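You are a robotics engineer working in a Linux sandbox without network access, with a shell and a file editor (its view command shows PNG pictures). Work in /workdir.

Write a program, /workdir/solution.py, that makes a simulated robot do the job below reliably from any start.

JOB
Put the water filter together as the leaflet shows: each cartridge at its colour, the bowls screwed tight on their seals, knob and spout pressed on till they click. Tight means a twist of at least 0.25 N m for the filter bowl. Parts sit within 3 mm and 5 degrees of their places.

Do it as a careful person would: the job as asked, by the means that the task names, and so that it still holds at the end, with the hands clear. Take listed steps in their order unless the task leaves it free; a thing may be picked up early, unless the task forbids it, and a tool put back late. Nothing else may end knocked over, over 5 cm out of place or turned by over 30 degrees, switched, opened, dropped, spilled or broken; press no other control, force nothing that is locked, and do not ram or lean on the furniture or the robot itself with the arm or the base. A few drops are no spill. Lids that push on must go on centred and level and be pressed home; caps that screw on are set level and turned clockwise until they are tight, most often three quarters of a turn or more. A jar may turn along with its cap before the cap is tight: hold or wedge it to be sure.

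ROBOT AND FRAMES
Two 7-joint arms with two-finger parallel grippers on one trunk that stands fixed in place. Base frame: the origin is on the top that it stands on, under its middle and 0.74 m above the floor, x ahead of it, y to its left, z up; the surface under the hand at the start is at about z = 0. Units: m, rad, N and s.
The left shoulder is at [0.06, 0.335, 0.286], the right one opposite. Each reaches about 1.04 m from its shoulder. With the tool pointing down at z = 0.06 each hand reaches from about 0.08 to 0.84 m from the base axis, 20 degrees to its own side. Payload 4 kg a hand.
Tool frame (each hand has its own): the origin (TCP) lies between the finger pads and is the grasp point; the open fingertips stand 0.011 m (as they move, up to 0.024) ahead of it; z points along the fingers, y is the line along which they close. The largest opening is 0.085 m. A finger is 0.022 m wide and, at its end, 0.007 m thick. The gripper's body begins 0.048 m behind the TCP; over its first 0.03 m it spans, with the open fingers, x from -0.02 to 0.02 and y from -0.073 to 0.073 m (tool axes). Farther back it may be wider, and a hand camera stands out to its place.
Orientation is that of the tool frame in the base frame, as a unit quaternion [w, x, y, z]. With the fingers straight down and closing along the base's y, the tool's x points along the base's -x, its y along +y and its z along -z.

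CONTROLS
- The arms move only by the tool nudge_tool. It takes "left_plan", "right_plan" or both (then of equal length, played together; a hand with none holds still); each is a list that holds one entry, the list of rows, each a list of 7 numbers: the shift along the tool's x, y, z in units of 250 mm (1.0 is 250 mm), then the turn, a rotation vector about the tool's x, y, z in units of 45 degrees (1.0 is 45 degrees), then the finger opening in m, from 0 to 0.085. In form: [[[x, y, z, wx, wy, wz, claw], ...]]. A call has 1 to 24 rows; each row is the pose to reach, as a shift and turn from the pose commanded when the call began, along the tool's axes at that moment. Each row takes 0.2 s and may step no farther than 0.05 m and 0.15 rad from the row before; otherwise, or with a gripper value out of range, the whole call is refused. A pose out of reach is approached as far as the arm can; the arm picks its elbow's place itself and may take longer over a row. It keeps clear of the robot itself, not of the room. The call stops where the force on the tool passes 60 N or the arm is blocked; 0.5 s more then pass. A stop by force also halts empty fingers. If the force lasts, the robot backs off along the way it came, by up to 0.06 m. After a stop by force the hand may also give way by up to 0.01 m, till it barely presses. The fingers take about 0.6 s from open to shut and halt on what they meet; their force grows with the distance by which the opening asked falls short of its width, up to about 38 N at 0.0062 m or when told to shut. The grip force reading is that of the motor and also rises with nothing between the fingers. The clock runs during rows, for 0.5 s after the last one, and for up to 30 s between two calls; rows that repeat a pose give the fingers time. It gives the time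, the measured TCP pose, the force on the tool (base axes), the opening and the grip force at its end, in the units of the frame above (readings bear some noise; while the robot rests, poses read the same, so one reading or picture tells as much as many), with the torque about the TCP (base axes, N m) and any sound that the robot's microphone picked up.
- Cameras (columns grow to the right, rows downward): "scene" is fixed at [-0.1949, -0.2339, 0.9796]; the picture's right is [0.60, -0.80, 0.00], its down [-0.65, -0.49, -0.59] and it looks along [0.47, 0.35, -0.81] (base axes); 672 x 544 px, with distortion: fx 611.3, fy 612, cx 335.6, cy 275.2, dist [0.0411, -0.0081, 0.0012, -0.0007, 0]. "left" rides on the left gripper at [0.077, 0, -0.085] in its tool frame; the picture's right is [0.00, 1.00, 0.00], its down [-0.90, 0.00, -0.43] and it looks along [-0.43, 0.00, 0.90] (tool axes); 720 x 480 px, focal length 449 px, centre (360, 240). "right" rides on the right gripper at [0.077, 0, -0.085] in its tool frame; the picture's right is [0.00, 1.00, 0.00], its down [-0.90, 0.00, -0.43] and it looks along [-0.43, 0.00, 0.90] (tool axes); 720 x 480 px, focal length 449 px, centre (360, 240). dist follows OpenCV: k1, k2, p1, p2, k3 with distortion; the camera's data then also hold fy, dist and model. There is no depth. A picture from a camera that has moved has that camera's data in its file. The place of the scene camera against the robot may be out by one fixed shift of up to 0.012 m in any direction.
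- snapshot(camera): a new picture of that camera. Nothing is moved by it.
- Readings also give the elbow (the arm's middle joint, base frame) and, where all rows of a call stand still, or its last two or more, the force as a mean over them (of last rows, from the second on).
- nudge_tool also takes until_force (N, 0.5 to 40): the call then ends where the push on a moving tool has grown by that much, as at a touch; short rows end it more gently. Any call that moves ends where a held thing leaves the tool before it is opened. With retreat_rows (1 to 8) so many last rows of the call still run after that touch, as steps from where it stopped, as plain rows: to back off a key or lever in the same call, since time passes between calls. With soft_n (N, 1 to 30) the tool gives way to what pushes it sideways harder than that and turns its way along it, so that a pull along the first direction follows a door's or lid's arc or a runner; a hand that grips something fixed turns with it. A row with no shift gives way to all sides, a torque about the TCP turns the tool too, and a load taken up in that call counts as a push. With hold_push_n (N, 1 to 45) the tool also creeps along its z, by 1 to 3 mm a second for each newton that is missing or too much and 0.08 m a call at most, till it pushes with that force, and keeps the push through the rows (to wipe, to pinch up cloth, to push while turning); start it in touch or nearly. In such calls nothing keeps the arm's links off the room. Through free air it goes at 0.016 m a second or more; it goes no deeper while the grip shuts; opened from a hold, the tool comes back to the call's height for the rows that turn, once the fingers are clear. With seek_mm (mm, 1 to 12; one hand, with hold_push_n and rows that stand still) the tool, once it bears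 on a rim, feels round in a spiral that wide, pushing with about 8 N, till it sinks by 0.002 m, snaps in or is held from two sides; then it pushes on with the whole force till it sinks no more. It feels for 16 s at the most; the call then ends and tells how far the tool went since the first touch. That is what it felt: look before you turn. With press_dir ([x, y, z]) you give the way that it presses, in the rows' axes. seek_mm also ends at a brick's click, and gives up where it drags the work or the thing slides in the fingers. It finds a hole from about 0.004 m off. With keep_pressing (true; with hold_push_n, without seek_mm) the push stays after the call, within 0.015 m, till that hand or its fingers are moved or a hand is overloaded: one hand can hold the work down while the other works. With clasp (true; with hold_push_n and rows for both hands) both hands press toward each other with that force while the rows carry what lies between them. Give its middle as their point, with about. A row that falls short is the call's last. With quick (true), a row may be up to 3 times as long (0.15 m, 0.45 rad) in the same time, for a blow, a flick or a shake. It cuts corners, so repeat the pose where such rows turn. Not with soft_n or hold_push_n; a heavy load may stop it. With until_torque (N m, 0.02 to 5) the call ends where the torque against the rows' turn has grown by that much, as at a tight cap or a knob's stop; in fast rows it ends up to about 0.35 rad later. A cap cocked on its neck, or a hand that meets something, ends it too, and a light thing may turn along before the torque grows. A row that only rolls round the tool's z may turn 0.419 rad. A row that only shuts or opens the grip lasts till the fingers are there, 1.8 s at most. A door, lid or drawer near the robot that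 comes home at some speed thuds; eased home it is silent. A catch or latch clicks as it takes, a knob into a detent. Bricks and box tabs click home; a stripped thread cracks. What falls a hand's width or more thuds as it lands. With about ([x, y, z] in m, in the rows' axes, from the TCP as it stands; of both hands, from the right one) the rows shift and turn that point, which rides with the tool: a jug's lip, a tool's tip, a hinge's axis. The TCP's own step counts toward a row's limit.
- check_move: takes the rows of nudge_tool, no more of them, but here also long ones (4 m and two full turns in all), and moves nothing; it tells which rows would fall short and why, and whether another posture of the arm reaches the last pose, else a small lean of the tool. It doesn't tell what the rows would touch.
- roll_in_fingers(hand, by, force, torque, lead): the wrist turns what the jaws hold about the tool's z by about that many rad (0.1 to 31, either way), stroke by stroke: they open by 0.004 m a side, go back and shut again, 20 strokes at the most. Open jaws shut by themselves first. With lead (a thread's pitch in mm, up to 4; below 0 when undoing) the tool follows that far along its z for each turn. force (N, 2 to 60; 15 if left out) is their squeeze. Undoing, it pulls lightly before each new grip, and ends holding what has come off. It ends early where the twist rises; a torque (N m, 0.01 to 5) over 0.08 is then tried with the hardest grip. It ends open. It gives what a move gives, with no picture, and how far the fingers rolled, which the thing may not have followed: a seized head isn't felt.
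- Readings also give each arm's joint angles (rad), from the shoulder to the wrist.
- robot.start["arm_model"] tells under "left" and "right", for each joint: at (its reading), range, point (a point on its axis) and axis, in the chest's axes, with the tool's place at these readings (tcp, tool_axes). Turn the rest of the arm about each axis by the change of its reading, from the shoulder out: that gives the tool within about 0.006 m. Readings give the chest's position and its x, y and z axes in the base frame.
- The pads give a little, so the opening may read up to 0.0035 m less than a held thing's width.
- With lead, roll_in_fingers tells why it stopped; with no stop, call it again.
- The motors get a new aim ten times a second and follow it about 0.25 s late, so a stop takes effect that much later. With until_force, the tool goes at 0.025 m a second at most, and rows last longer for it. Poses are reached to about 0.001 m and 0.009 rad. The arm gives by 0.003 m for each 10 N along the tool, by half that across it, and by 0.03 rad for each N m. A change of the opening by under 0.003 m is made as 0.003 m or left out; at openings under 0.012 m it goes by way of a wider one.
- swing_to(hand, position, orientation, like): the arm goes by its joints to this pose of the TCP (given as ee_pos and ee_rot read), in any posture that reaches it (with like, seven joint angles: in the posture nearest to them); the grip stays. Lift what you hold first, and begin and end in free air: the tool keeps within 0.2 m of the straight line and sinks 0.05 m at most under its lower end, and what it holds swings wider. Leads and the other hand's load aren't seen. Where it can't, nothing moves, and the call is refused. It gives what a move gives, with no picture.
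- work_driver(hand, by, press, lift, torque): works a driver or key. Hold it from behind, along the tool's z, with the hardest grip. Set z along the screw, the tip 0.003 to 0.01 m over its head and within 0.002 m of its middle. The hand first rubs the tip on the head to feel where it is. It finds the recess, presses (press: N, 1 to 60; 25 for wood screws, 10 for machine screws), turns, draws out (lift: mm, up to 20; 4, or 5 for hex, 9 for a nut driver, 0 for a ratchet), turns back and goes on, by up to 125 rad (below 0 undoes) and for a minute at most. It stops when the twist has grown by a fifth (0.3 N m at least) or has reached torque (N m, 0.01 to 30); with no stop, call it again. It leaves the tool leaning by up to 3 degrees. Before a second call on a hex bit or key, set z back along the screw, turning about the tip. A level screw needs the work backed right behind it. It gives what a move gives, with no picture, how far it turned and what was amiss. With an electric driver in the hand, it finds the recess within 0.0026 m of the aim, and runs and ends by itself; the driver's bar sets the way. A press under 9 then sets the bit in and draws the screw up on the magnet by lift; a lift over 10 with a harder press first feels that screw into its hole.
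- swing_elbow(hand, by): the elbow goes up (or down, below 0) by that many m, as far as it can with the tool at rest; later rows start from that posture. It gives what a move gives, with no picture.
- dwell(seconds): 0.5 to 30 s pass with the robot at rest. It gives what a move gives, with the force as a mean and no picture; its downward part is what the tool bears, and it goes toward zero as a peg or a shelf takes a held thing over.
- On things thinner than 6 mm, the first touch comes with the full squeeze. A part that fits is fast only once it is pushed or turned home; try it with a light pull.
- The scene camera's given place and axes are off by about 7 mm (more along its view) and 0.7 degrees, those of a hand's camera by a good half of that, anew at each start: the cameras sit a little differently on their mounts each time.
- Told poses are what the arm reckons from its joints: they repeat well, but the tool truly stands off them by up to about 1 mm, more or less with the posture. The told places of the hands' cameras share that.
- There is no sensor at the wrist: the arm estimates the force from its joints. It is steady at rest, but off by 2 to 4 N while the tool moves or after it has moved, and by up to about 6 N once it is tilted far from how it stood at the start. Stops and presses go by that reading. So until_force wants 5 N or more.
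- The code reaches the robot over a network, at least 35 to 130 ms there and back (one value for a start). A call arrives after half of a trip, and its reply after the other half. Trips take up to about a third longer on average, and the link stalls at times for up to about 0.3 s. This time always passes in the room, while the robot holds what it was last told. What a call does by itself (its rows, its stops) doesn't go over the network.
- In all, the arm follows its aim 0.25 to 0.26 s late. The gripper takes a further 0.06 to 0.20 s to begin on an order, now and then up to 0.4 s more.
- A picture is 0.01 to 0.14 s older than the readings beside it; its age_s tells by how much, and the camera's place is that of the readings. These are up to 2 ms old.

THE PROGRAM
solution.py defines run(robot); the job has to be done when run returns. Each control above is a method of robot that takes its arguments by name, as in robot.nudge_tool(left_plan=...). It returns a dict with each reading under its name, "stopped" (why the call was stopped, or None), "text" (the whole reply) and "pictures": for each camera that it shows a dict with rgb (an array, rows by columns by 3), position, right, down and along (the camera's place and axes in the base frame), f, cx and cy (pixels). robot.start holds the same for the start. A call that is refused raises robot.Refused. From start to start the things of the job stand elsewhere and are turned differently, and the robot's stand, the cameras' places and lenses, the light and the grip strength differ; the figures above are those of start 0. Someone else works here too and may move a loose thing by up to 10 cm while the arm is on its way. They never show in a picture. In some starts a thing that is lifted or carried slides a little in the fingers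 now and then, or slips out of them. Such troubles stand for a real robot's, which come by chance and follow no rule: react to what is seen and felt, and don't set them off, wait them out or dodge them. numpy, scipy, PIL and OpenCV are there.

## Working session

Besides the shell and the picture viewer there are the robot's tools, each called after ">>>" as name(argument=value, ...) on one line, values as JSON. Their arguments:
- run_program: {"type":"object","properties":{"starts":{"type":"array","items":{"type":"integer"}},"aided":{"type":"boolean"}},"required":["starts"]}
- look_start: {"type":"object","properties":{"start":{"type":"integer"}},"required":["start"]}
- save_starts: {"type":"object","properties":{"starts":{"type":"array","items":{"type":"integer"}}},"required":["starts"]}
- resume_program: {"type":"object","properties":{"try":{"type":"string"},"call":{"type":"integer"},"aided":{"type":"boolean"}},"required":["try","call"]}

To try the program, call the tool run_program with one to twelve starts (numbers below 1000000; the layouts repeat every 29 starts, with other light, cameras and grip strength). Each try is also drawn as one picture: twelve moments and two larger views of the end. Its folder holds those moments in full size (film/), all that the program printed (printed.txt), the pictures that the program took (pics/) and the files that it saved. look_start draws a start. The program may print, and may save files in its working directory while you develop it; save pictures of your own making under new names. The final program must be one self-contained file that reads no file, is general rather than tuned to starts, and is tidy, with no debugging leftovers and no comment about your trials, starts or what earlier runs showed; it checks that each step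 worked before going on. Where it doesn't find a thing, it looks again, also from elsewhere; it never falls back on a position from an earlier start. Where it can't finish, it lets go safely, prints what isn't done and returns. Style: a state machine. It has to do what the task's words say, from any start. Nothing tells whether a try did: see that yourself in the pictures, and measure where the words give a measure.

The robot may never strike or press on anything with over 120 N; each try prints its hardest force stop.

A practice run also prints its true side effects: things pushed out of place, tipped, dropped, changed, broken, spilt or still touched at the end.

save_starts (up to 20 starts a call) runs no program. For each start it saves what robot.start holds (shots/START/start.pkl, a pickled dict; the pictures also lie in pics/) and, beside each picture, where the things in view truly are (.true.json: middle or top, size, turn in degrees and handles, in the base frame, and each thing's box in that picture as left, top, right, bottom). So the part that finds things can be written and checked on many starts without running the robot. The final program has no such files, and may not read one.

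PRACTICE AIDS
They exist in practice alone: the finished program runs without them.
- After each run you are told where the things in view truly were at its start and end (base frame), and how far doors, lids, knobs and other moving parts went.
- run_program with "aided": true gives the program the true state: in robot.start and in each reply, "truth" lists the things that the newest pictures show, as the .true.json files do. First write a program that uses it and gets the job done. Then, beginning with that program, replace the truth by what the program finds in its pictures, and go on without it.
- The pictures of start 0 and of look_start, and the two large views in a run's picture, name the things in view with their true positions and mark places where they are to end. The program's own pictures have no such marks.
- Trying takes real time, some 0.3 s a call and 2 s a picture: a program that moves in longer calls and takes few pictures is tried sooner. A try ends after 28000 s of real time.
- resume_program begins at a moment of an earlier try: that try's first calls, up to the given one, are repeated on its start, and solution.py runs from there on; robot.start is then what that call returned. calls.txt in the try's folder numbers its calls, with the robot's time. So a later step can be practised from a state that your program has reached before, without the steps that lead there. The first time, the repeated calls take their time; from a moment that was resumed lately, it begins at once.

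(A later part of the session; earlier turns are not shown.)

```bash
cd /workdir; sed -n 251,545p src/60_job.py; cat dev/hooks.py dev/o_cap.py dev/build.sh
```

```text
            if share < 0.3 or norm(origin(seen) - origin(frame)) > 0.005:
                raise Setback(f"the {kind.name} is not where it was")
            frame = part.frame = shifted(frame, carry(seen, kind.middle) - carry(frame, kind.middle))
        arm.settle(backed(frame @ grasp, APPROACH[-1] - 0.01))
        if arm.feel(backed(frame @ grasp, -deeper)) > 0.004 + deeper:
            raise Setback(f"the fingers met something on their way to the {kind.name}")
        if self.rig.reading["stopped"]:
            arm.slide(backed(arm.tool, 0.001))
        return frame

    def loosen(self):
        """A seal hugs its boss too closely to be pinched, so it is first rocked half off."""
        part = self.step.part
        flat = pose(origin(part.frame) * [1, 1, 0] + SHOULDER * UP)
        paths, costs = prying(flat, self.scene.board)
        poses = np.concatenate([paths, backed(paths[:, 0], APPROACH), raised(paths[:, -1:], 0.04)], axis=1)
        solids, options = self.scene.solids(part), []
        for arm in self.arms:
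            strain, postures = arm.strain(poses, solids, 0.07)
            cost = costs + strain + 0.1 * np.abs(postures - arm.joints).sum(axis=1) + 0.4 * arm.parked
            options += [(cost[i], arm, paths[i]) for i in np.flatnonzero(np.isfinite(cost))]
        for _, arm, path in sorted(options, key=lambda option: option[0])[:30]:
            grasp = inverse(flat) @ path[0]
            if (next(self.onto_head(self.scene.borne(path[-1] @ inverse(grasp))), None)
                    and arm.has_way(arm.tool, backed(path[0], APPROACH[-1]), self.scene.solids())):
                break
        else:
            raise Setback("no hand can get at the seal")
        path = self.approach(arm, flat, grasp, 0.07) @ inverse(flat) @ path
        arm.settle(path[0])
        arm.grip(0.063)
        arm.grip(0.055)
        arm.nudge(path[1:])
        arm.grip(0.068)
        arm.slide(raised(arm.tool, 0.04))
        part.frame = path[-1] @ inverse(grasp)
        return self.examine

    def onto_head(self, frame, any_turn=False):
        """The moves that bring the part from a frame to its place; the spout's gooseneck has to end over the knob."""
        step, handling = self.step, HANDLING[self.step.kind]
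        turns = GOOSENECK[None] if step.kind is SPOUT and not any_turn else SPINS
        return moves(self.arms, step.kind, frame, self.scene.head @ pose(step.place) @ turns @ handling.seat,
                     handling.entry + 0.018 - handling.seat[2, 3], self.scene.solids(step.part), np.inf if any_turn else 3.0)

    def plan(self):
        """Finds a move onto the head, or else one to a place from which there is such a move."""
        kind, part, solids = self.step.kind, self.step.part, self.scene.solids(self.step.part)

        def by_the_way():
            if kind is SPOUT:
                yield from itertools.islice(self.onto_head(part.frame, any_turn=True), 6)
            for spot in self.scene.free_spots(part, part.middle, 6):
                for frame in shifted(kind.stagings, spot):
                    ways = list(itertools.islice(moves(self.arms, kind, part.frame, alike(kind, frame), 0.05, solids), 2))
                    if ways and next(self.onto_head(frame), None):
                        yield from ways

        for self.move in itertools.chain(itertools.islice(self.onto_head(part.frame), 12), by_the_way()):
            if self.has_way(self.move, solids):
                return self.pick
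        raise Setback(f"no hand can bring the {kind.name} to its place")

    def has_way(self, move, solids):
        """Whether the hand would get to the part, and on with it."""
        arm, kind = move.arm, self.step.kind
        grasp, opening = move.source @ move.grasp, arm.opening
        arm.opening = HANDLING[kind].opening
        able = arm.has_way(arm.tool, backed(grasp, APPROACH[-1]), solids + kind.solids(move.source))
        arm.load = held_balls(kind, move.grasp)
        able = able and arm.has_way(raised(grasp, move.lift), raised(move.target @ move.grasp, move.drop), solids)
        arm.opening, arm.load = opening, NO_LOAD
        return able

    def pick(self):
        move, kind = self.move, self.step.kind
        arm, handling = move.arm, HANDLING[kind]
        frame = self.approach(arm, move.source, move.grasp, handling.opening, 0.003 * (kind is SEAL))
        arm.grip(max(handling.width - 0.009, 0.0))
        if abs(arm.width - handling.width) > 0.0035:
            raise Setback(f"the fingers closed to {arm.width:.3f} m, which is not the {kind.name}")
        move.grasp = centred(inverse(frame) @ arm.tool, move.grasp)
        arm.load = held_balls(kind, move.grasp)
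        lifted, self.step.clicks = raised(arm.tool, move.lift), self.rig.clicks
        if kind is SPOUT and self.scene.in_holder(frame):
            self.draw_out(arm, drawing(frame, 0.03) @ move.grasp)
        arm.arrive(arm.slide(lifted, 0.015), lifted)
        return self.bring

    def draw_out(self, arm, path):
        """Takes the spout out of its holder, and sees that the board stays behind."""
        arm.settle(path[0])
        arm.arrive(arm.play(path, 0.004), path[-1])
        if hangs(arm.snapshot(), self.scene.board, 0.03):
            arm.play(path[::-1], 0.004)
            self.let_go(arm)
            raise Setback("the board came up with the spout")

    def bring(self):
        move, kind, arm = self.move, self.step.kind, self.move.arm
        if self.on_head(move.target):
            move.target = self.heads[arm] @ inverse(self.scene.head) @ move.target
        self.go(arm, raised(move.target @ move.grasp, move.drop), self.step.part)
        if abs(arm.width - HANDLING[kind].width) > 0.0035:
            arm.load = NO_LOAD
            raise Slip(f"the {kind.name} is no longer in the fingers")
        return self.lower

    def on_head(self, frame):
        return norm((origin(frame) - carry(self.scene.head, self.step.place))[:2]) < 0.01

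    def side_view(self, arm, frame):
        """The other hand's picture of what a hand holds, in the holder's measure of the room; None if there is none."""
        with contextlib.suppress(Setback):
            view = self.look([arm.other], carry(frame, 0.04 * UP), 0.27, 0.85)
            view.move(self.heads[arm] @ inverse(self.heads[arm.other]))
            return view
        return None

    def lower(self):
        """Measures how the part sits in the fingers, lowers it until it rests, and lets go."""
        move, part, kind, arm = self.move, self.step.part, self.step.kind, self.move.arm
        for number, aside in enumerate((0.0, 0.0, 0.0025, -0.0025)):
            held, views = arm.tool @ inverse(move.grasp), [arm.snapshot()]
            if (kind is SPOUT or number) and (view := self.side_view(arm, held)):
                views = [view] if kind is SPOUT else views + [view]
            seen = inverse(fit_in_hand(views, arm.tool, kind, held)) @ arm.tool
            move.grasp = seen if kind is SEAL else centred(seen, move.grasp)
            goal = move.target @ move.grasp
            goal = shifted(goal, aside * unit(np.cross(axis(goal, 1), UP)))
            arm.settle(raised(goal, move.drop - 0.008))
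            if arm.feel(raised(goal, -0.012)) - 0.012 < HANDLING[kind].slack:
                break
            arm.settle(raised(goal, move.drop))
        else:
            raise Setback(f"the {kind.name} does not go down into its place")
        part.frame, part.seated = move.target, self.on_head(move.target)
        if kind is SPOUT and part.seated:
            ready = apart(move.target, self.spot(arm) @ GOOSENECK)[1] < 0.05 and move.grasp[2, 3] > 0.11
            part.seated = ready and self.press(arm)
        self.let_go(arm)
        return self.check if part.seated else self.choose

    def let_go(self, arm):
        arm.load = NO_LOAD
        arm.grip(HANDLING[self.step.kind].opening + 0.005 * (self.step.kind is SEAL))
        arm.slide(backed(arm.tool, APPROACH[-1]), 0.02)

    # ------------------------------------------------------------ states that make a part fast

    def check(self):
        """Sees that the part sits at its place; one that doesn't is loose again, or lost."""
        step, part, kind = self.step, self.step.part, self.step.kind
        if kind is BOWL:
            return self.screw
        home, views = self.scene.head @ pose(step.place + HANDLING[kind].home * UP) @ GOOSENECK, []
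        clutter = self.scene.clutter(part, on_head=True)
        for tilt in (0.3, 0.55):
            views.append(self.look(self.handiest(origin(home)), carry(home, kind.middle), 0.21 + kind.length / 2, tilt, views))
            home = self.spot(views[-1].arm, HANDLING[kind].home) @ GOOSENECK
            if sits(views[-1], kind, home, clutter):
                part.frame, step.done = home, kind is not KNOB
                return self.snap_on if kind is KNOB else self.choose
        frame, share = max((refit(views, kind, raised(home, rise), 0.007, clutter) for rise in (0.0, 0.01, 0.02)),
                           key=lambda item: item[1])
        self.scene.lose(part, origin(home))
        part.frame = frame if share > 0.5 else None
        raise Setback(f"the {step.name} does not sit right")

    def over_place(self, height, opening):
        """Brings a hand upright over the step's place, to that height of its TCP; returns the arm and its pose."""
        solids, options = self.scene.solids(), []
        for arm in self.arms:
            tools = self.spot(arm, height) @ SPINS @ pose(axes=DOWNWARD)
            strain, postures = arm.strain(raised(tools[:, None], np.array([0.0, -0.01, 0.03])),
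                                          self.scene.solids(self.step.part), opening)
            cost = strain + 0.15 * np.abs(postures - arm.joints).sum(axis=1) + 0.2 * np.abs(postures[:, 6]) + 0.6 * arm.parked
            options += [(cost[i], arm, tools[i]) for i in np.flatnonzero(np.isfinite(cost))]
        for _, arm, tool in sorted(options, key=lambda option: option[0])[:8]:
            self.park(arm.other)
            arm.opening = opening
            if arm.travel(raised(tool, 0.03), solids):
                return arm, tool
        raise Setback(f"no hand gets upright over the {self.step.name}")

    def top_at(self, arm, tool, expected):
        """Feels with the shut fingertips for the top of what is at the step's place."""
        level = self.spot(arm)[2, 3] + fingertip(0.0)
        arm.settle(raised(tool, level + expected + 0.016 - tool[2, 3]))
        arm.grip(0.0)
        arm.feel(raised(tool, level + expected - 0.008 - tool[2, 3]))
        return arm.tool[2, 3] - level

    def screw(self):
        """Turns the bowl down from above until it is tight, and feels that it has gone all the way."""
        step, handling = self.step, HANDLING[BOWL]
        arm, tool = self.over_place(handling.seat[2, 3] + 0.089, handling.opening + 0.006)
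        if arm.feel(tool) > 0.004:
            self.scene.lose(step.part)
            raise Setback("the fingers don't get round the bowl")
        tight = False
        for _ in range(4):
            reply = arm.command("roll_in_fingers", hand=arm.name, by=12, force=20, torque=TIGHT, lead=3)
            if tight := "twist" in str(reply["stopped"]):
                break
        arm.opening = handling.opening
        arm.slide(raised(arm.tool, 0.045))
        home = handling.home + BOWL.length
        top = self.top_at(arm, pose(origin(tool), spin(heading(-axis(arm.tool, 0))) @ DOWNWARD), home)
        arm.slide(raised(arm.tool, 0.03))
        if not tight or abs(top - home) > 0.0022:
            print(f"The {step.name} is not tight; its top stands {top - home:.4f} m high.")
            return self.unscrew
        step.part.frame, step.done = self.spot(arm, handling.home), True
        return self.choose

    def unscrew(self):
        """Undoes a bowl that has not gone home, and sets it level on its thread again."""
        handling = HANDLING[BOWL]
        arm, tool = self.over_place(handling.seat[2, 3] + 0.083, handling.opening + 0.006)
        arm.feel(tool)
        arm.command("roll_in_fingers", hand=arm.name, by=-26, force=30, lead=-3)
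        arm.grip(handling.width - 0.009)
        level = pose([*origin(tool)[:2], arm.tool[2, 3]], spin(heading(-axis(arm.tool, 0))) @ DOWNWARD)
        arm.slide(raised(level, 0.006), 0.004)
        arm.feel(raised(level, -0.012))
        self.let_go(arm)
        return self.choose

    def press(self, arm):
        """Pushes straight down, harder and harder; returns whether the part has clicked home."""
        down = (inverse(arm.tool)[:3, :3] @ -UP).tolist()
        for force in (12, 18, 24, 30, 37, 45, 45):
            if self.rig.clicks == self.step.clicks:
                arm.nudge(np.tile(arm.tool, (5, 1, 1)), hold_push_n=force, press_dir=down)
        if self.rig.clicks == self.step.clicks:
            arm.slide(raised(arm.tool, -0.017), 0.002)
        return self.rig.clicks > self.step.clicks

    def snap_on(self):
        home = HANDLING[KNOB].home + KNOB.length
        arm, tool = self.over_place(home + fingertip(0.0) + 0.012, 0.0)
        if abs(self.top_at(arm, tool, home) - home) > 0.004:
            self.scene.lose(self.step.part)
            raise Setback("the knob is not on its stem")
        self.step.done = self.press(arm)
        arm.slide(raised(arm.tool, 0.04))
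        return self.choose

    # ------------------------------------------------------------ states that end something

    def recover(self):
        """Puts down what is held, gets the hands up, and goes on from what is known."""
        for arm in self.arms:
            if len(arm.load):
                self.put_down(arm)
            elif not arm.parked and self.step:
                arm.grip(max(arm.opening, HANDLING[self.step.kind].opening))
            self.withdraw(arm, 0.2)
        return self.choose if self.steps else self.survey

    def put_down(self, arm):
        """Sets the held part on a bare place of the table, as it hangs in the hand."""
        part, kind = self.step.part, self.step.kind
        if not part.seated:
            held = arm.tool @ inverse(self.move.grasp)
            for spot in self.scene.free_spots(part, origin(held), 8):
                goal = shifted(arm.tool, spot - carry(held, kind.middle) * [1, 1, 0] - kind.lowest(held) * UP)
                if arm.travel(raised(goal, 0.03), self.scene.solids(part)):
                    arm.feel(raised(goal, -0.015))
                    break
            self.scene.lose(part, carry(arm.tool @ inverse(self.move.grasp), kind.middle) * [1, 1, 0])
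        self.let_go(arm)

    def finish(self):
        """Gets the hands clear and tells what is left."""
        for arm in self.arms:
            try:
                if len(arm.load):
                    self.put_down(arm)
                self.withdraw(arm, 0.2)
                self.park(arm)
            except Setback as setback:
                print(f"The {arm.name} hand stays where it is: {setback}.")
        undone = [step.name for step in self.steps if not step.done] if self.steps else ["the whole assembly"]
        undone += [f"finding the {part.kind.name}" for part in self.scene.lost() if self.steps]
        print("Not done: " + ", ".join(undone) + "." if undone else "The water filter is put together.")


def run(robot):
    Job(robot).run()

# ======== development hooks
import pickle as _pk, functools as _ft, time as _tm, traceback as _tb
_S={'n':0,'truth':[],'job':None,'state':'','meta':[]}
_LOG=open('log.txt','w')
def _log(*a): _print('%6.1f'%_S['job'].rig.reading['clock'],*a,flush=True,file=_LOG)
import builtins as _b
_print=_b.print
def print(*a):
    _log('>>',*a)
    if not str(a[0]).startswith('Setback'): _print(*a)
def _mm(v,d=1): return (np.asarray(v)*1000).round(d).tolist()
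def _err(kind,frame):
    c=carry(frame,[0.0285,0,0.0755] if kind is SPOUT else kind.middle)
    tt=[t for t in _S['truth'] if kind.name in t['name']]
    if not tt: return 'at %s tilt %.0f'%(_mm(c,0),np.degrees(slant(frame)))
    t=min(tt,key=lambda t:norm(c-t['centre']))
    s='err %s tilt %.0f/%s'%(_mm(c-t['centre']),np.degrees(slant(frame)),t['tilt'])
    if kind is BOWL and 60<t['tilt']<120: s+=' yawerr %.0f'%np.degrees(wrap(heading(axis(frame))-np.radians(t['yaw']-90)))
    if kind is SPOUT: s+=' yawerr %.0f'%np.degrees(wrap(heading(axis(frame,0))-np.radians(t['yaw']-90)))
    return s
_cmd=Arm.command
def _command(self,control,**k):
    r=_cmd(self,control,**k)
    if control=='snapshot':
        _S['truth']=r.get('truth') or []; p=r['pictures'][self.name]; j=_S['job']
        _S['meta'].append(dict(hand=self.name,pic={a:b for a,b in p.items() if a!='rgb'},truth=_S['truth'],state=_S['state'],lens=self.lens,step=j.step and j.step.name,
            grasp=j.move and j.move.grasp,heads={a.name:h for a,h in j.heads.items()},leaflet=j.scene.leaflet,board=j.scene.board,parts=[(q.kind.name,q.frame,q.seated) for q in j.scene.parts],
            last={a:b for a,b in self.rig.reading.items() if a not in('pictures','text','truth','arm_model')}))
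        _pk.dump(_S['meta'],open('meta.pkl','wb'))
    elif control=='swing_to': _S['swings']=_S.get('swings',0)+1; _log('   swing',r['stopped'] or '')
    elif control=='roll_in_fingers': _log('  roll',r.get('fingers rolled'),r.get('stopped'),'z',_mm(self.tool[2,3]),r.get('heard',''))
    elif control=='nudge_tool':
        if 'hold_push_n' in k: _log('  push',k['hold_push_n'],'z',_mm(self.tool[2,3]),r[self.name+'_contact_force'],r.get('heard',''),r['stopped'] or '')
        elif r.get('heard') or 'out of reach' in r['text'] or (r['stopped'] and 'as much as' not in r['stopped']): _log('  !!',r.get('heard',''),r['stopped'],'reach' if 'out of reach' in r['text'] else '')
    elif control=='check_move' and 'fall short' in r['text']: _log('  check_move:',r['text'][:160].replace('\n',' '))
    return r
Arm.command=_command
def _wrap(name):
    f=getattr(Job,name)
    @_ft.wraps(f)
    def g(self):
        _S['job']=self; _S['state']=name; t=_tm.process_time()
        if name not in('choose',): _log(name,'[%s]'%(self.step and self.step.name) if name in('examine','screw','snap_on') else '','#%d'%len(_S['meta']))
        r=f(self)
        if name in('take_stock','look_closer'):
            for a in self.arms: _log('  ',a.name,'head',_mm(origin(self.heads[a])),np.degrees(heading(axis(self.heads[a],0))).round(2),'lens',_mm(origin(a.lens)),_mm(turn_vector(a.lens[:3,:3])))
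        if name in('take_stock','search'): _log('   lost',[p.kind.name for p in self.scene.lost()])
        if name=='take_stock' and 'ONLY' in globals(): self.steps=[q for q in self.steps if ONLY(q)]
        if name=='examine' and self.step.part.frame is not None: _log('  ',_err(self.step.kind,self.step.part.frame))
        if name=='plan':
            m=self.move; _log('  ',m.arm.name,'hold',_mm(origin(m.grasp),0),'tilt %.0f'%np.degrees(np.arctan2(-m.grasp[0,2],-m.grasp[2,2])),'on head' if self.on_head(m.target) else 'STAGING %s'%_mm(origin(m.target),0),'cpu %.1f'%(_tm.process_time()-t))
        if name=='pick': _log('   width',self.move.arm.width,self.move.arm.squeeze)
        return r
    setattr(Job,name,g)
for _n in ('survey','take_stock','look_closer','search','choose','examine','loosen','plan','pick','bring','lower','check','screw','unscrew','snap_on','recover','finish'): _wrap(_n)
_fih=fit_in_hand
def fit_in_hand(views,tool,kind,frame):
    r=_fih(views,tool,kind,frame); _log('   hand',[v.arm.name[0] for v in views],'expected',_err(kind,frame),'fitted',_err(kind,r)); return r
_feel=Arm.feel
def _f(self,goal,*a,**k):
    r=_feel(self,goal,*a,**k); _log('   feel short %.1f z %.1f'%(r*1000,self.tool[2,3]*1000)); return r
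Arm.feel=_f
_refit=refit
def refit(views,kind,frame,reach,*a,**k):
    r=_refit(views,kind,frame,reach,*a,**k)
    if reach<0.0065: _log('   refit',len(views),'share %.2f moved %.1f'%(r[1],1000*norm(origin(r[0])-origin(frame))),_err(kind,r[0]))
    return r
_sits=sits
def sits(view,kind,home,solids):
    global fit
    f0=fit
    def g(*a,**k):
        r=f0(*a,**k); _log('   sits share %.2f moved %.1f %.1f'%(r[1],1000*apart(r[0],a[2])[0],np.degrees(apart(r[0],a[2])[1])),'home',_err(kind,home)); return r
    fit=g
    try: return _sits(view,kind,home,solids)
    finally: fit=f0
_measure=measure
def measure(views,kind,frame,solids):
    r=_measure(views,kind,frame,solids); _log('   measure',len(views),'%.2f'%r[0],'' if r[2] else 'UNSURE'); return r
_hangs=hangs
def hangs(view,board,height):
    global fit_board
    f0=fit_board; q=[]
    def g(*a,**k):
        r=f0(*a,**k); q.append(round(float(r[1]),2)); return r
    fit_board=g
    try: r=_hangs(view,board,height)
    finally: fit_board=f0
    _log('   hangs',r,q,[(t['centre'],t['tilt']) for t in _S['truth'] if 'board' in t['name']]); return r
_lose=Scene.lose
def lose(self,part,place=None):
    _log('   LOSE',part.kind.name,_err(part.kind,part.frame) if part.frame is not None else ''); _lose(self,part,place)
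Scene.lose=lose
_run=run
def run(robot):
    import os; _print(os.getcwd(),file=_LOG)
    _pk.dump({k:v for k,v in robot.start.items() if k!='pictures'},open('start.pkl','wb'))
    try: _run(robot)
    except Exception: _log(_tb.format_exc()); _print('CRASH',_tb.format_exc()[-300:])
    _print('setbacks',_S['job'].setbacks)
MOST_TRIES=5
_choose=Job.choose
def choose(self):
    return self.finish if self.rig.reading['clock']>2000 else _choose(self)
Job.choose=choose
_look=Job.look
def look(self,*a,**k):
    if _S['state']=='search' and _S.get('looks',0)>30: raise Setback('dev cap')
    r=_look(self,*a,**k)
    if _S['state']=='search': _S['looks']=_S.get('looks',0)+1
    return r
Job.look=look
cd /workdir; if [ "$1" = final ]; then cat src/[0-9]*.py > solution.py; else cat src/[0-9]*.py dev/hooks.py $1 > solution.py; fi; python -c "import ast;ast.parse(open('solution.py').read())"; python -m pyflakes solution.py 2>/dev/null | head
```

```bash
cd /workdir; ls runs/032_start161 runs/032_start165 shots/16 shots/16/pics; ls runs/032_start161/pics | wc -l; head -60 runs/032_start161/log.txt; cat dev/kin.py dev/ld.py dev/d1.py
```

```text
runs/032_start161:
calls.txt
film
film.png
log.txt
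meta.pkl
pics
printed.txt
solution.py
start.pkl

runs/032_start165:
calls.txt
film
film.png
log.txt
meta.pkl
pics
printed.txt
solution.py
start.pkl

shots/16:
pics
start.pkl

shots/16/pics:
000_left.json
000_left.png
000_left.true.json
000_right.json
000_right.png
000_right.true.json
000_scene.json
000_scene.png
000_scene.true.json
142
/workdir/runs/032_start161
   0.0 survey  #0
   5.2    swing 
   9.6    swing 
  19.9 take_stock  #3
  33.2 >> The right hand leaves out a look at the head: the left arm finds no way to a resting place.
  33.2 >> The right hand leaves out a look at the head: the left arm finds no way to a resting place.
  33.2 >> Setback in take_stock: the right camera can't be brought to see the head.
  33.2 recover  #5
  33.2 survey  #5
  46.1    swing 
  48.5    swing 
  48.5 take_stock  #8
  53.6    swing 
  56.8    swing 
  60.9    swing 
  73.4 >> The right hand leaves out a look at the head: the left arm finds no way to a resting place.
  73.4 >> The right hand leaves out a look at the head: the left arm finds no way to a resting place.
  73.4 >> Setback in take_stock: the right camera can't be brought to see the head.
  73.4 recover  #10
  73.4 survey  #10
  82.4   !!  stopped in row 13 (left hand): the arm was blocked (upper arm on something outside); the commanded pose is now the measured one 
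  82.4 >> Setback in survey: the left hand was stopped: stopped in row 13 (left hand): the arm was blocked (upper arm on something outside); the commanded pose is now the measured one.
  82.4 recover  #11
  82.4 survey  #11
  84.5   !!  stopped in row 2 (left hand): the arm was blocked (upper arm on something outside); the commanded pose is now the measured one 
  84.5 >> Setback in survey: the left hand was stopped: stopped in row 2 (left hand): the arm was blocked (upper arm on something outside); the commanded pose is now the measured one.
  84.5 recover  #12
  84.5 survey  #12
  86.8   !!  stopped in row 2 (left hand): the arm was blocked (upper arm on something outside); the commanded pose is now the measured one 
  86.8 >> Setback in survey: the left hand was stopped: stopped in row 2 (left hand): the arm was blocked (upper arm on something outside); the commanded pose is now the measured one.
  86.8 recover  #13
  86.8 survey  #13
  89.0   !!  stopped in row 2 (left hand): the arm was blocked (upper arm on something outside); the commanded pose is now the measured one 
  89.0 >> Setback in survey: the left hand was stopped: stopped in row 2 (left hand): the arm was blocked (upper arm on something outside); the commanded pose is now the measured one.
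  89.0 recover  #14
  89.0 survey  #14
  91.1   !!  stopped in row 2 (left hand): the arm was blocked (upper arm on something outside); the commanded pose is now the measured one 
  91.1 >> Setback in survey: the left hand was stopped: stopped in row 2 (left hand): the arm was blocked (upper arm on something outside); the commanded pose is now the measured one.
  91.1 recover  #15
  91.1 survey  #15
  93.3   !!  stopped in row 2 (left hand): the arm was blocked (upper arm on something outside); the commanded pose is now the measured one 
  93.3 >> Setback in survey: the left hand was stopped: stopped in row 2 (left hand): the arm was blocked (upper arm on something outside); the commanded pose is now the measured one.
  93.3 recover  #16
  93.3 survey  #16
  95.4   !!  stopped in row 2 (left hand): the arm was blocked (upper arm on something outside); the commanded pose is now the measured one 
  95.4 >> Setback in survey: the left hand was stopped: stopped in row 2 (left hand): the arm was blocked (upper arm on something outside); the commanded pose is now the measured one.
  95.4 recover  #17
  95.4 survey  #17
  97.6   !!  stopped in row 2 (left hand): the arm was blocked (upper arm on something outside); the commanded pose is now the measured one 
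  97.6 >> Setback in survey: the left hand was stopped: stopped in row 2 (left hand): the arm was blocked (upper arm on something outside); the commanded pose is now the measured one.
  97.6 recover  #18
  97.6 survey  #18
  99.7   !!  stopped in row 2 (left hand): the arm was blocked (upper arm on something outside); the commanded pose is now the measured one 
  99.7 >> Setback in survey: the left hand was stopped: stopped in row 2 (left hand): the arm was blocked (upper arm on something outside); the commanded pose is now the measured one.
  99.7 recover  #19
  99.7 survey  #19
 101.8   !!  stopped in row 2 (left hand): the arm was blocked (upper arm on something outside); the commanded pose is now the measured one 
 101.8 >> Setback in survey: the left hand was stopped: stopped in row 2 (left hand): the arm was blocked (upper arm on something outside); the commanded pose is now the measured one.
 101.8 recover  #20
# kinematic stand-in for the robot: planning checks only
from data import *
import json
class Kin:
    class Refused(Exception): pass
    def __init__(s,i):
        s.start=pickle.load(open(f'/workdir/shots/{i}/start.pkl','rb')); s.r={k:v for k,v in s.start.items() if k!='pictures'}; s.r['stopped']=None; s.r['text']=''
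        s.ch={h:Chain(s.start['arm_model'][h],pose(s.start['chest position'],np.array(s.start['chest axes']).T)) for h in HANDS}
        for h in HANDS: s.put(h,np.array(s.r[h+'_joint angles']))
        s.start=dict(s.r)
    def put(s,h,q):
        T=s.ch[h].forward(q[None])[0][0]; s.r[h+'_joint angles']=q; s.r[h+'_ee_pos']=origin(T); s.r[h+'_ee_rot']=np.roll(Rotation.from_matrix(T[:3,:3]).as_quat(),1)
    def go(s,k,move):
        h='left' if 'left_plan' in k else 'right'; rows=np.array(k[h+'_plan'][0]); q=s.r[h+'_joint angles']; T=s.ch[h].forward(q[None])[0][0]
        P=T@pose(rows[:,:3]*.25,turn(rows[:,3:6]*np.pi/4)); Q,short=s.ch[h].follow(q,P[None]); bad=short.max()>.003 or (np.minimum(Q-s.ch[h].low,s.ch[h].high-Q).min()<0)
        if move:
            d,a=apart(np.concatenate([T[None],P[:-1]]),P)
            if len(rows)>24 or d.max()>.0501 or a.max()>.1501: raise s.Refused('rows %d %.3f %.3f'%(len(rows),d.max(),a.max()))
            s.put(h,Q[0,-1]); s.r[h+'_grip_width']=max(rows[-1,6],s.width if rows[-1,6]<s.width else 0); s.r['clock']+=.2*len(rows)+.6
        return {**s.r,'text':('out of reach' if move else 'fall short') if bad else ''}
    width=0
    def nudge_tool(s,**k):
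        r=s.go(k,True)
        if 'hold_push_n' in k: r['heard']='snap'
        return r
    def check_move(s,**k): return {'text':s.go(k,False)['text']}
    def roll_in_fingers(s,**k): return {**s.r,'stopped':'twist'}
    def swing_to(s,hand,position,orientation,like):
        q=np.array(like)[None]; G=pose(position,Rotation.from_quat(np.roll(orientation,-1)).as_matrix())[None]
        for _ in range(4): q,_e=s.ch[hand].step(q,G,.004)
        s.r['clock']+=.6+2.9*np.abs(q[0]-s.r[hand+'_joint angles']).max(); s.put(hand,q[0]); s.swings+=1; return dict(s.r)
    swings=0
from kin import *
KINDS={k.name:k for k in [SEAL,*CARTRIDGES.values(),BOWL,KNOB,SPOUT]}
class FV:
    def __init__(s,arm): s.arm=arm; s.camera=arm.tool@CAMERA_MOUNT
def job_at(d,i):
    d=glob.glob('/workdir/runs/'+d+'*')[0]; M=pickle.load(open(d+'/meta.pkl','rb')); x=M[i]
    k=Kin(int(d.split('start')[-1])%29); j=Job(k); S=j.scene
    for h in HANDS: k.put(h,np.array(x['last'][h+'_joint angles']))
    j.rig.reading=dict(k.r)
    j.heads={j.rig.arms[h]:H for h,H in x['heads'].items()}; S.head=x['heads']['left']; S.leaflet=x['leaflet']; S.board=x['board']
    for p,(n,f,s) in zip(S.parts,x['parts']): p.frame,p.seated=f,s
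    j.rig.arms[x['hand']].other.parked=True
    if x['step']:
        kind=[q for q in KINDS.values() if x['step'].startswith(q.name)][0]
        place=STEM if kind is KNOB else SOCKET if kind is SPOUT else NECKS[['white','green','black'].index(x['step'].split()[-2])]
        j.step=Step(x['step'],kind,place); cam=np.array(x['pic']['position']); al=np.array(x['pic']['along'])
        j.step.part=min([p for p in S.parts if p.kind is kind and p.frame is not None and not p.seated],key=lambda p:-unit(p.middle-cam)@al,default=None)
    j.x=x; return j
from ld import *
def diag(j,arm,goal,sol):
    sol=sol+arm.other.chain.solids(arm.other.joints); q=arm.joints
    print(' from',origin(arm.tool).round(3),axis(arm.tool).round(2),'q',q.round(2),'room %.2f gap %.3f link %.3f'%(arm.chain.room(q),arm.hand_gap(arm.tool,sol),arm.link_gap(q,sol)))
    g,room=arm.chain.solve(goal[None]); print(' to',origin(goal).round(3),axis(goal).round(2),'q',g[0].round(2),'room %.2f gap %.3f link %.3f'%(room[0],arm.hand_gap(goal,sol),arm.link_gap(g[0],sol)))
    rises=np.array([0,.02,.04,.07,.1,.14,.18,.23]); cols=raised(np.stack([arm.tool,goal])[:,None],rises); P,good=arm.feasible(np.stack([q,g[0]]),cols,sol)
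    print(' col gaps',(arm.hand_gap(cols,sol)*1000).round().tolist(),good.astype(int).tolist())
    print(' routes',len(list(arm.routes(arm.tool,q,goal,sol))),'swing',arm.swing_way(arm.tool,q,goal,sol) is not None)
_t=Arm.travel
def tr(s,g,sol):
    t=time.time(); r=_t(s,g,sol); print('travel',s.name,r,round(time.time()-t,2))
    if not r and tr.n<1: tr.n+=1; diag(j,s,g,sol)
    return r
Arm.travel=tr; Arm.snapshot=lambda s:FV(s)
def attempt(f):
    tr.n=0
    try: print(f())
    except Setback as e: print('SETBACK',e)
    except AttributeError as e: print('got there')
if __name__=='__main__':
    j=job_at('031_start151',68); a=j.arms[0]; a.parked=False; a.opening=.072; attempt(lambda:j.park(a))
    j=job_at('031_start155',16); attempt(j.loosen)
    j=job_at('031_start153',61); j.step.part.frame=turned_over(BOWL,j.step.part.frame) if 0 else j.step.part.frame; attempt(j.plan); print(j.move.arm.name,origin(j.move.target)); attempt(j.pick)
    j=job_at('031_start151',76); print([a.joints.round(2) for a in j.arms],[origin(a.tool).round(2) for a in j.arms])
```

>>> look_start(start=16)

```text
clock: 0.0
left_ee_pos: [0.4403, 0.1324, 0.3227]
left_ee_rot: [0.0, -0.001, 1.0, -0.001]
left_contact_force: [0.0, 0.0, 0.0]
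left_torque: [0.0, 0.0, 0.0]
left_grip_width: 0.0853
left_finger_force: 0.1
left_joint angles: [0.159, 0.321, -0.445, 1.454, 0.136, 1.395, 2.532]
left_elbow: [0.1901, 0.3149, 0.6858]
right_ee_pos: [0.4745, -0.2643, 0.3441]
right_ee_rot: [0.0, 0.0, 1.0, 0.001]
right_contact_force: [0.0, 0.0, 0.0]
right_torque: [0.0, 0.0, 0.0]
right_grip_width: 0.0853
right_finger_force: 0.0
right_joint angles: [-0.627, 0.593, -1.398, 1.408, 0.583, 1.607, 2.431]
right_elbow: [0.2401, -0.474, 0.6381]
chest position: [-0.0, 0.0, 0.2857]
chest axes: [[1.0, -0.0004, 0.0], [0.0004, 1.0, 0.0], [0.0, 0.0, 1.0]]
pictures: runs/033_start16/pics/000_scene.png, runs/033_start16/pics/000_right.png, runs/033_start16/pics/000_left.png
```

>>> look_start(start=20)

```text
clock: 0.0
left_ee_pos: [0.4193, 0.1895, 0.3034]
left_ee_rot: [0.001, 0.0, 1.0, 0.0]
left_contact_force: [0.0, 0.0, 0.0]
left_torque: [0.0, 0.0, 0.0]
left_grip_width: 0.0851
left_finger_force: 0.0
left_joint angles: [-0.45, 0.412, -1.175, 1.621, 0.387, 1.367, 2.368]
left_elbow: [0.203, 0.4089, 0.6741]
right_ee_pos: [0.4436, -0.1218, 0.3347]
right_ee_rot: [0.0, 0.001, 1.0, 0.0]
right_contact_force: [0.0, 0.0, 0.0]
right_torque: [0.0, 0.0, 0.0]
right_grip_width: 0.0851
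right_finger_force: 0.0
right_joint angles: [0.122, 0.351, -0.546, 1.393, 0.182, 1.445, 2.477]
right_elbow: [0.202, -0.319, 0.682]
chest position: [0.0001, -0.0001, 0.2858]
chest axes: [[1.0, 0.0, 0.0], [0.0, 1.0, 0.0], [0.0, 0.0, 1.0]]
pictures: runs/034_start20/pics/000_scene.png, runs/034_start20/pics/000_right.png, runs/034_start20/pics/000_left.png
```

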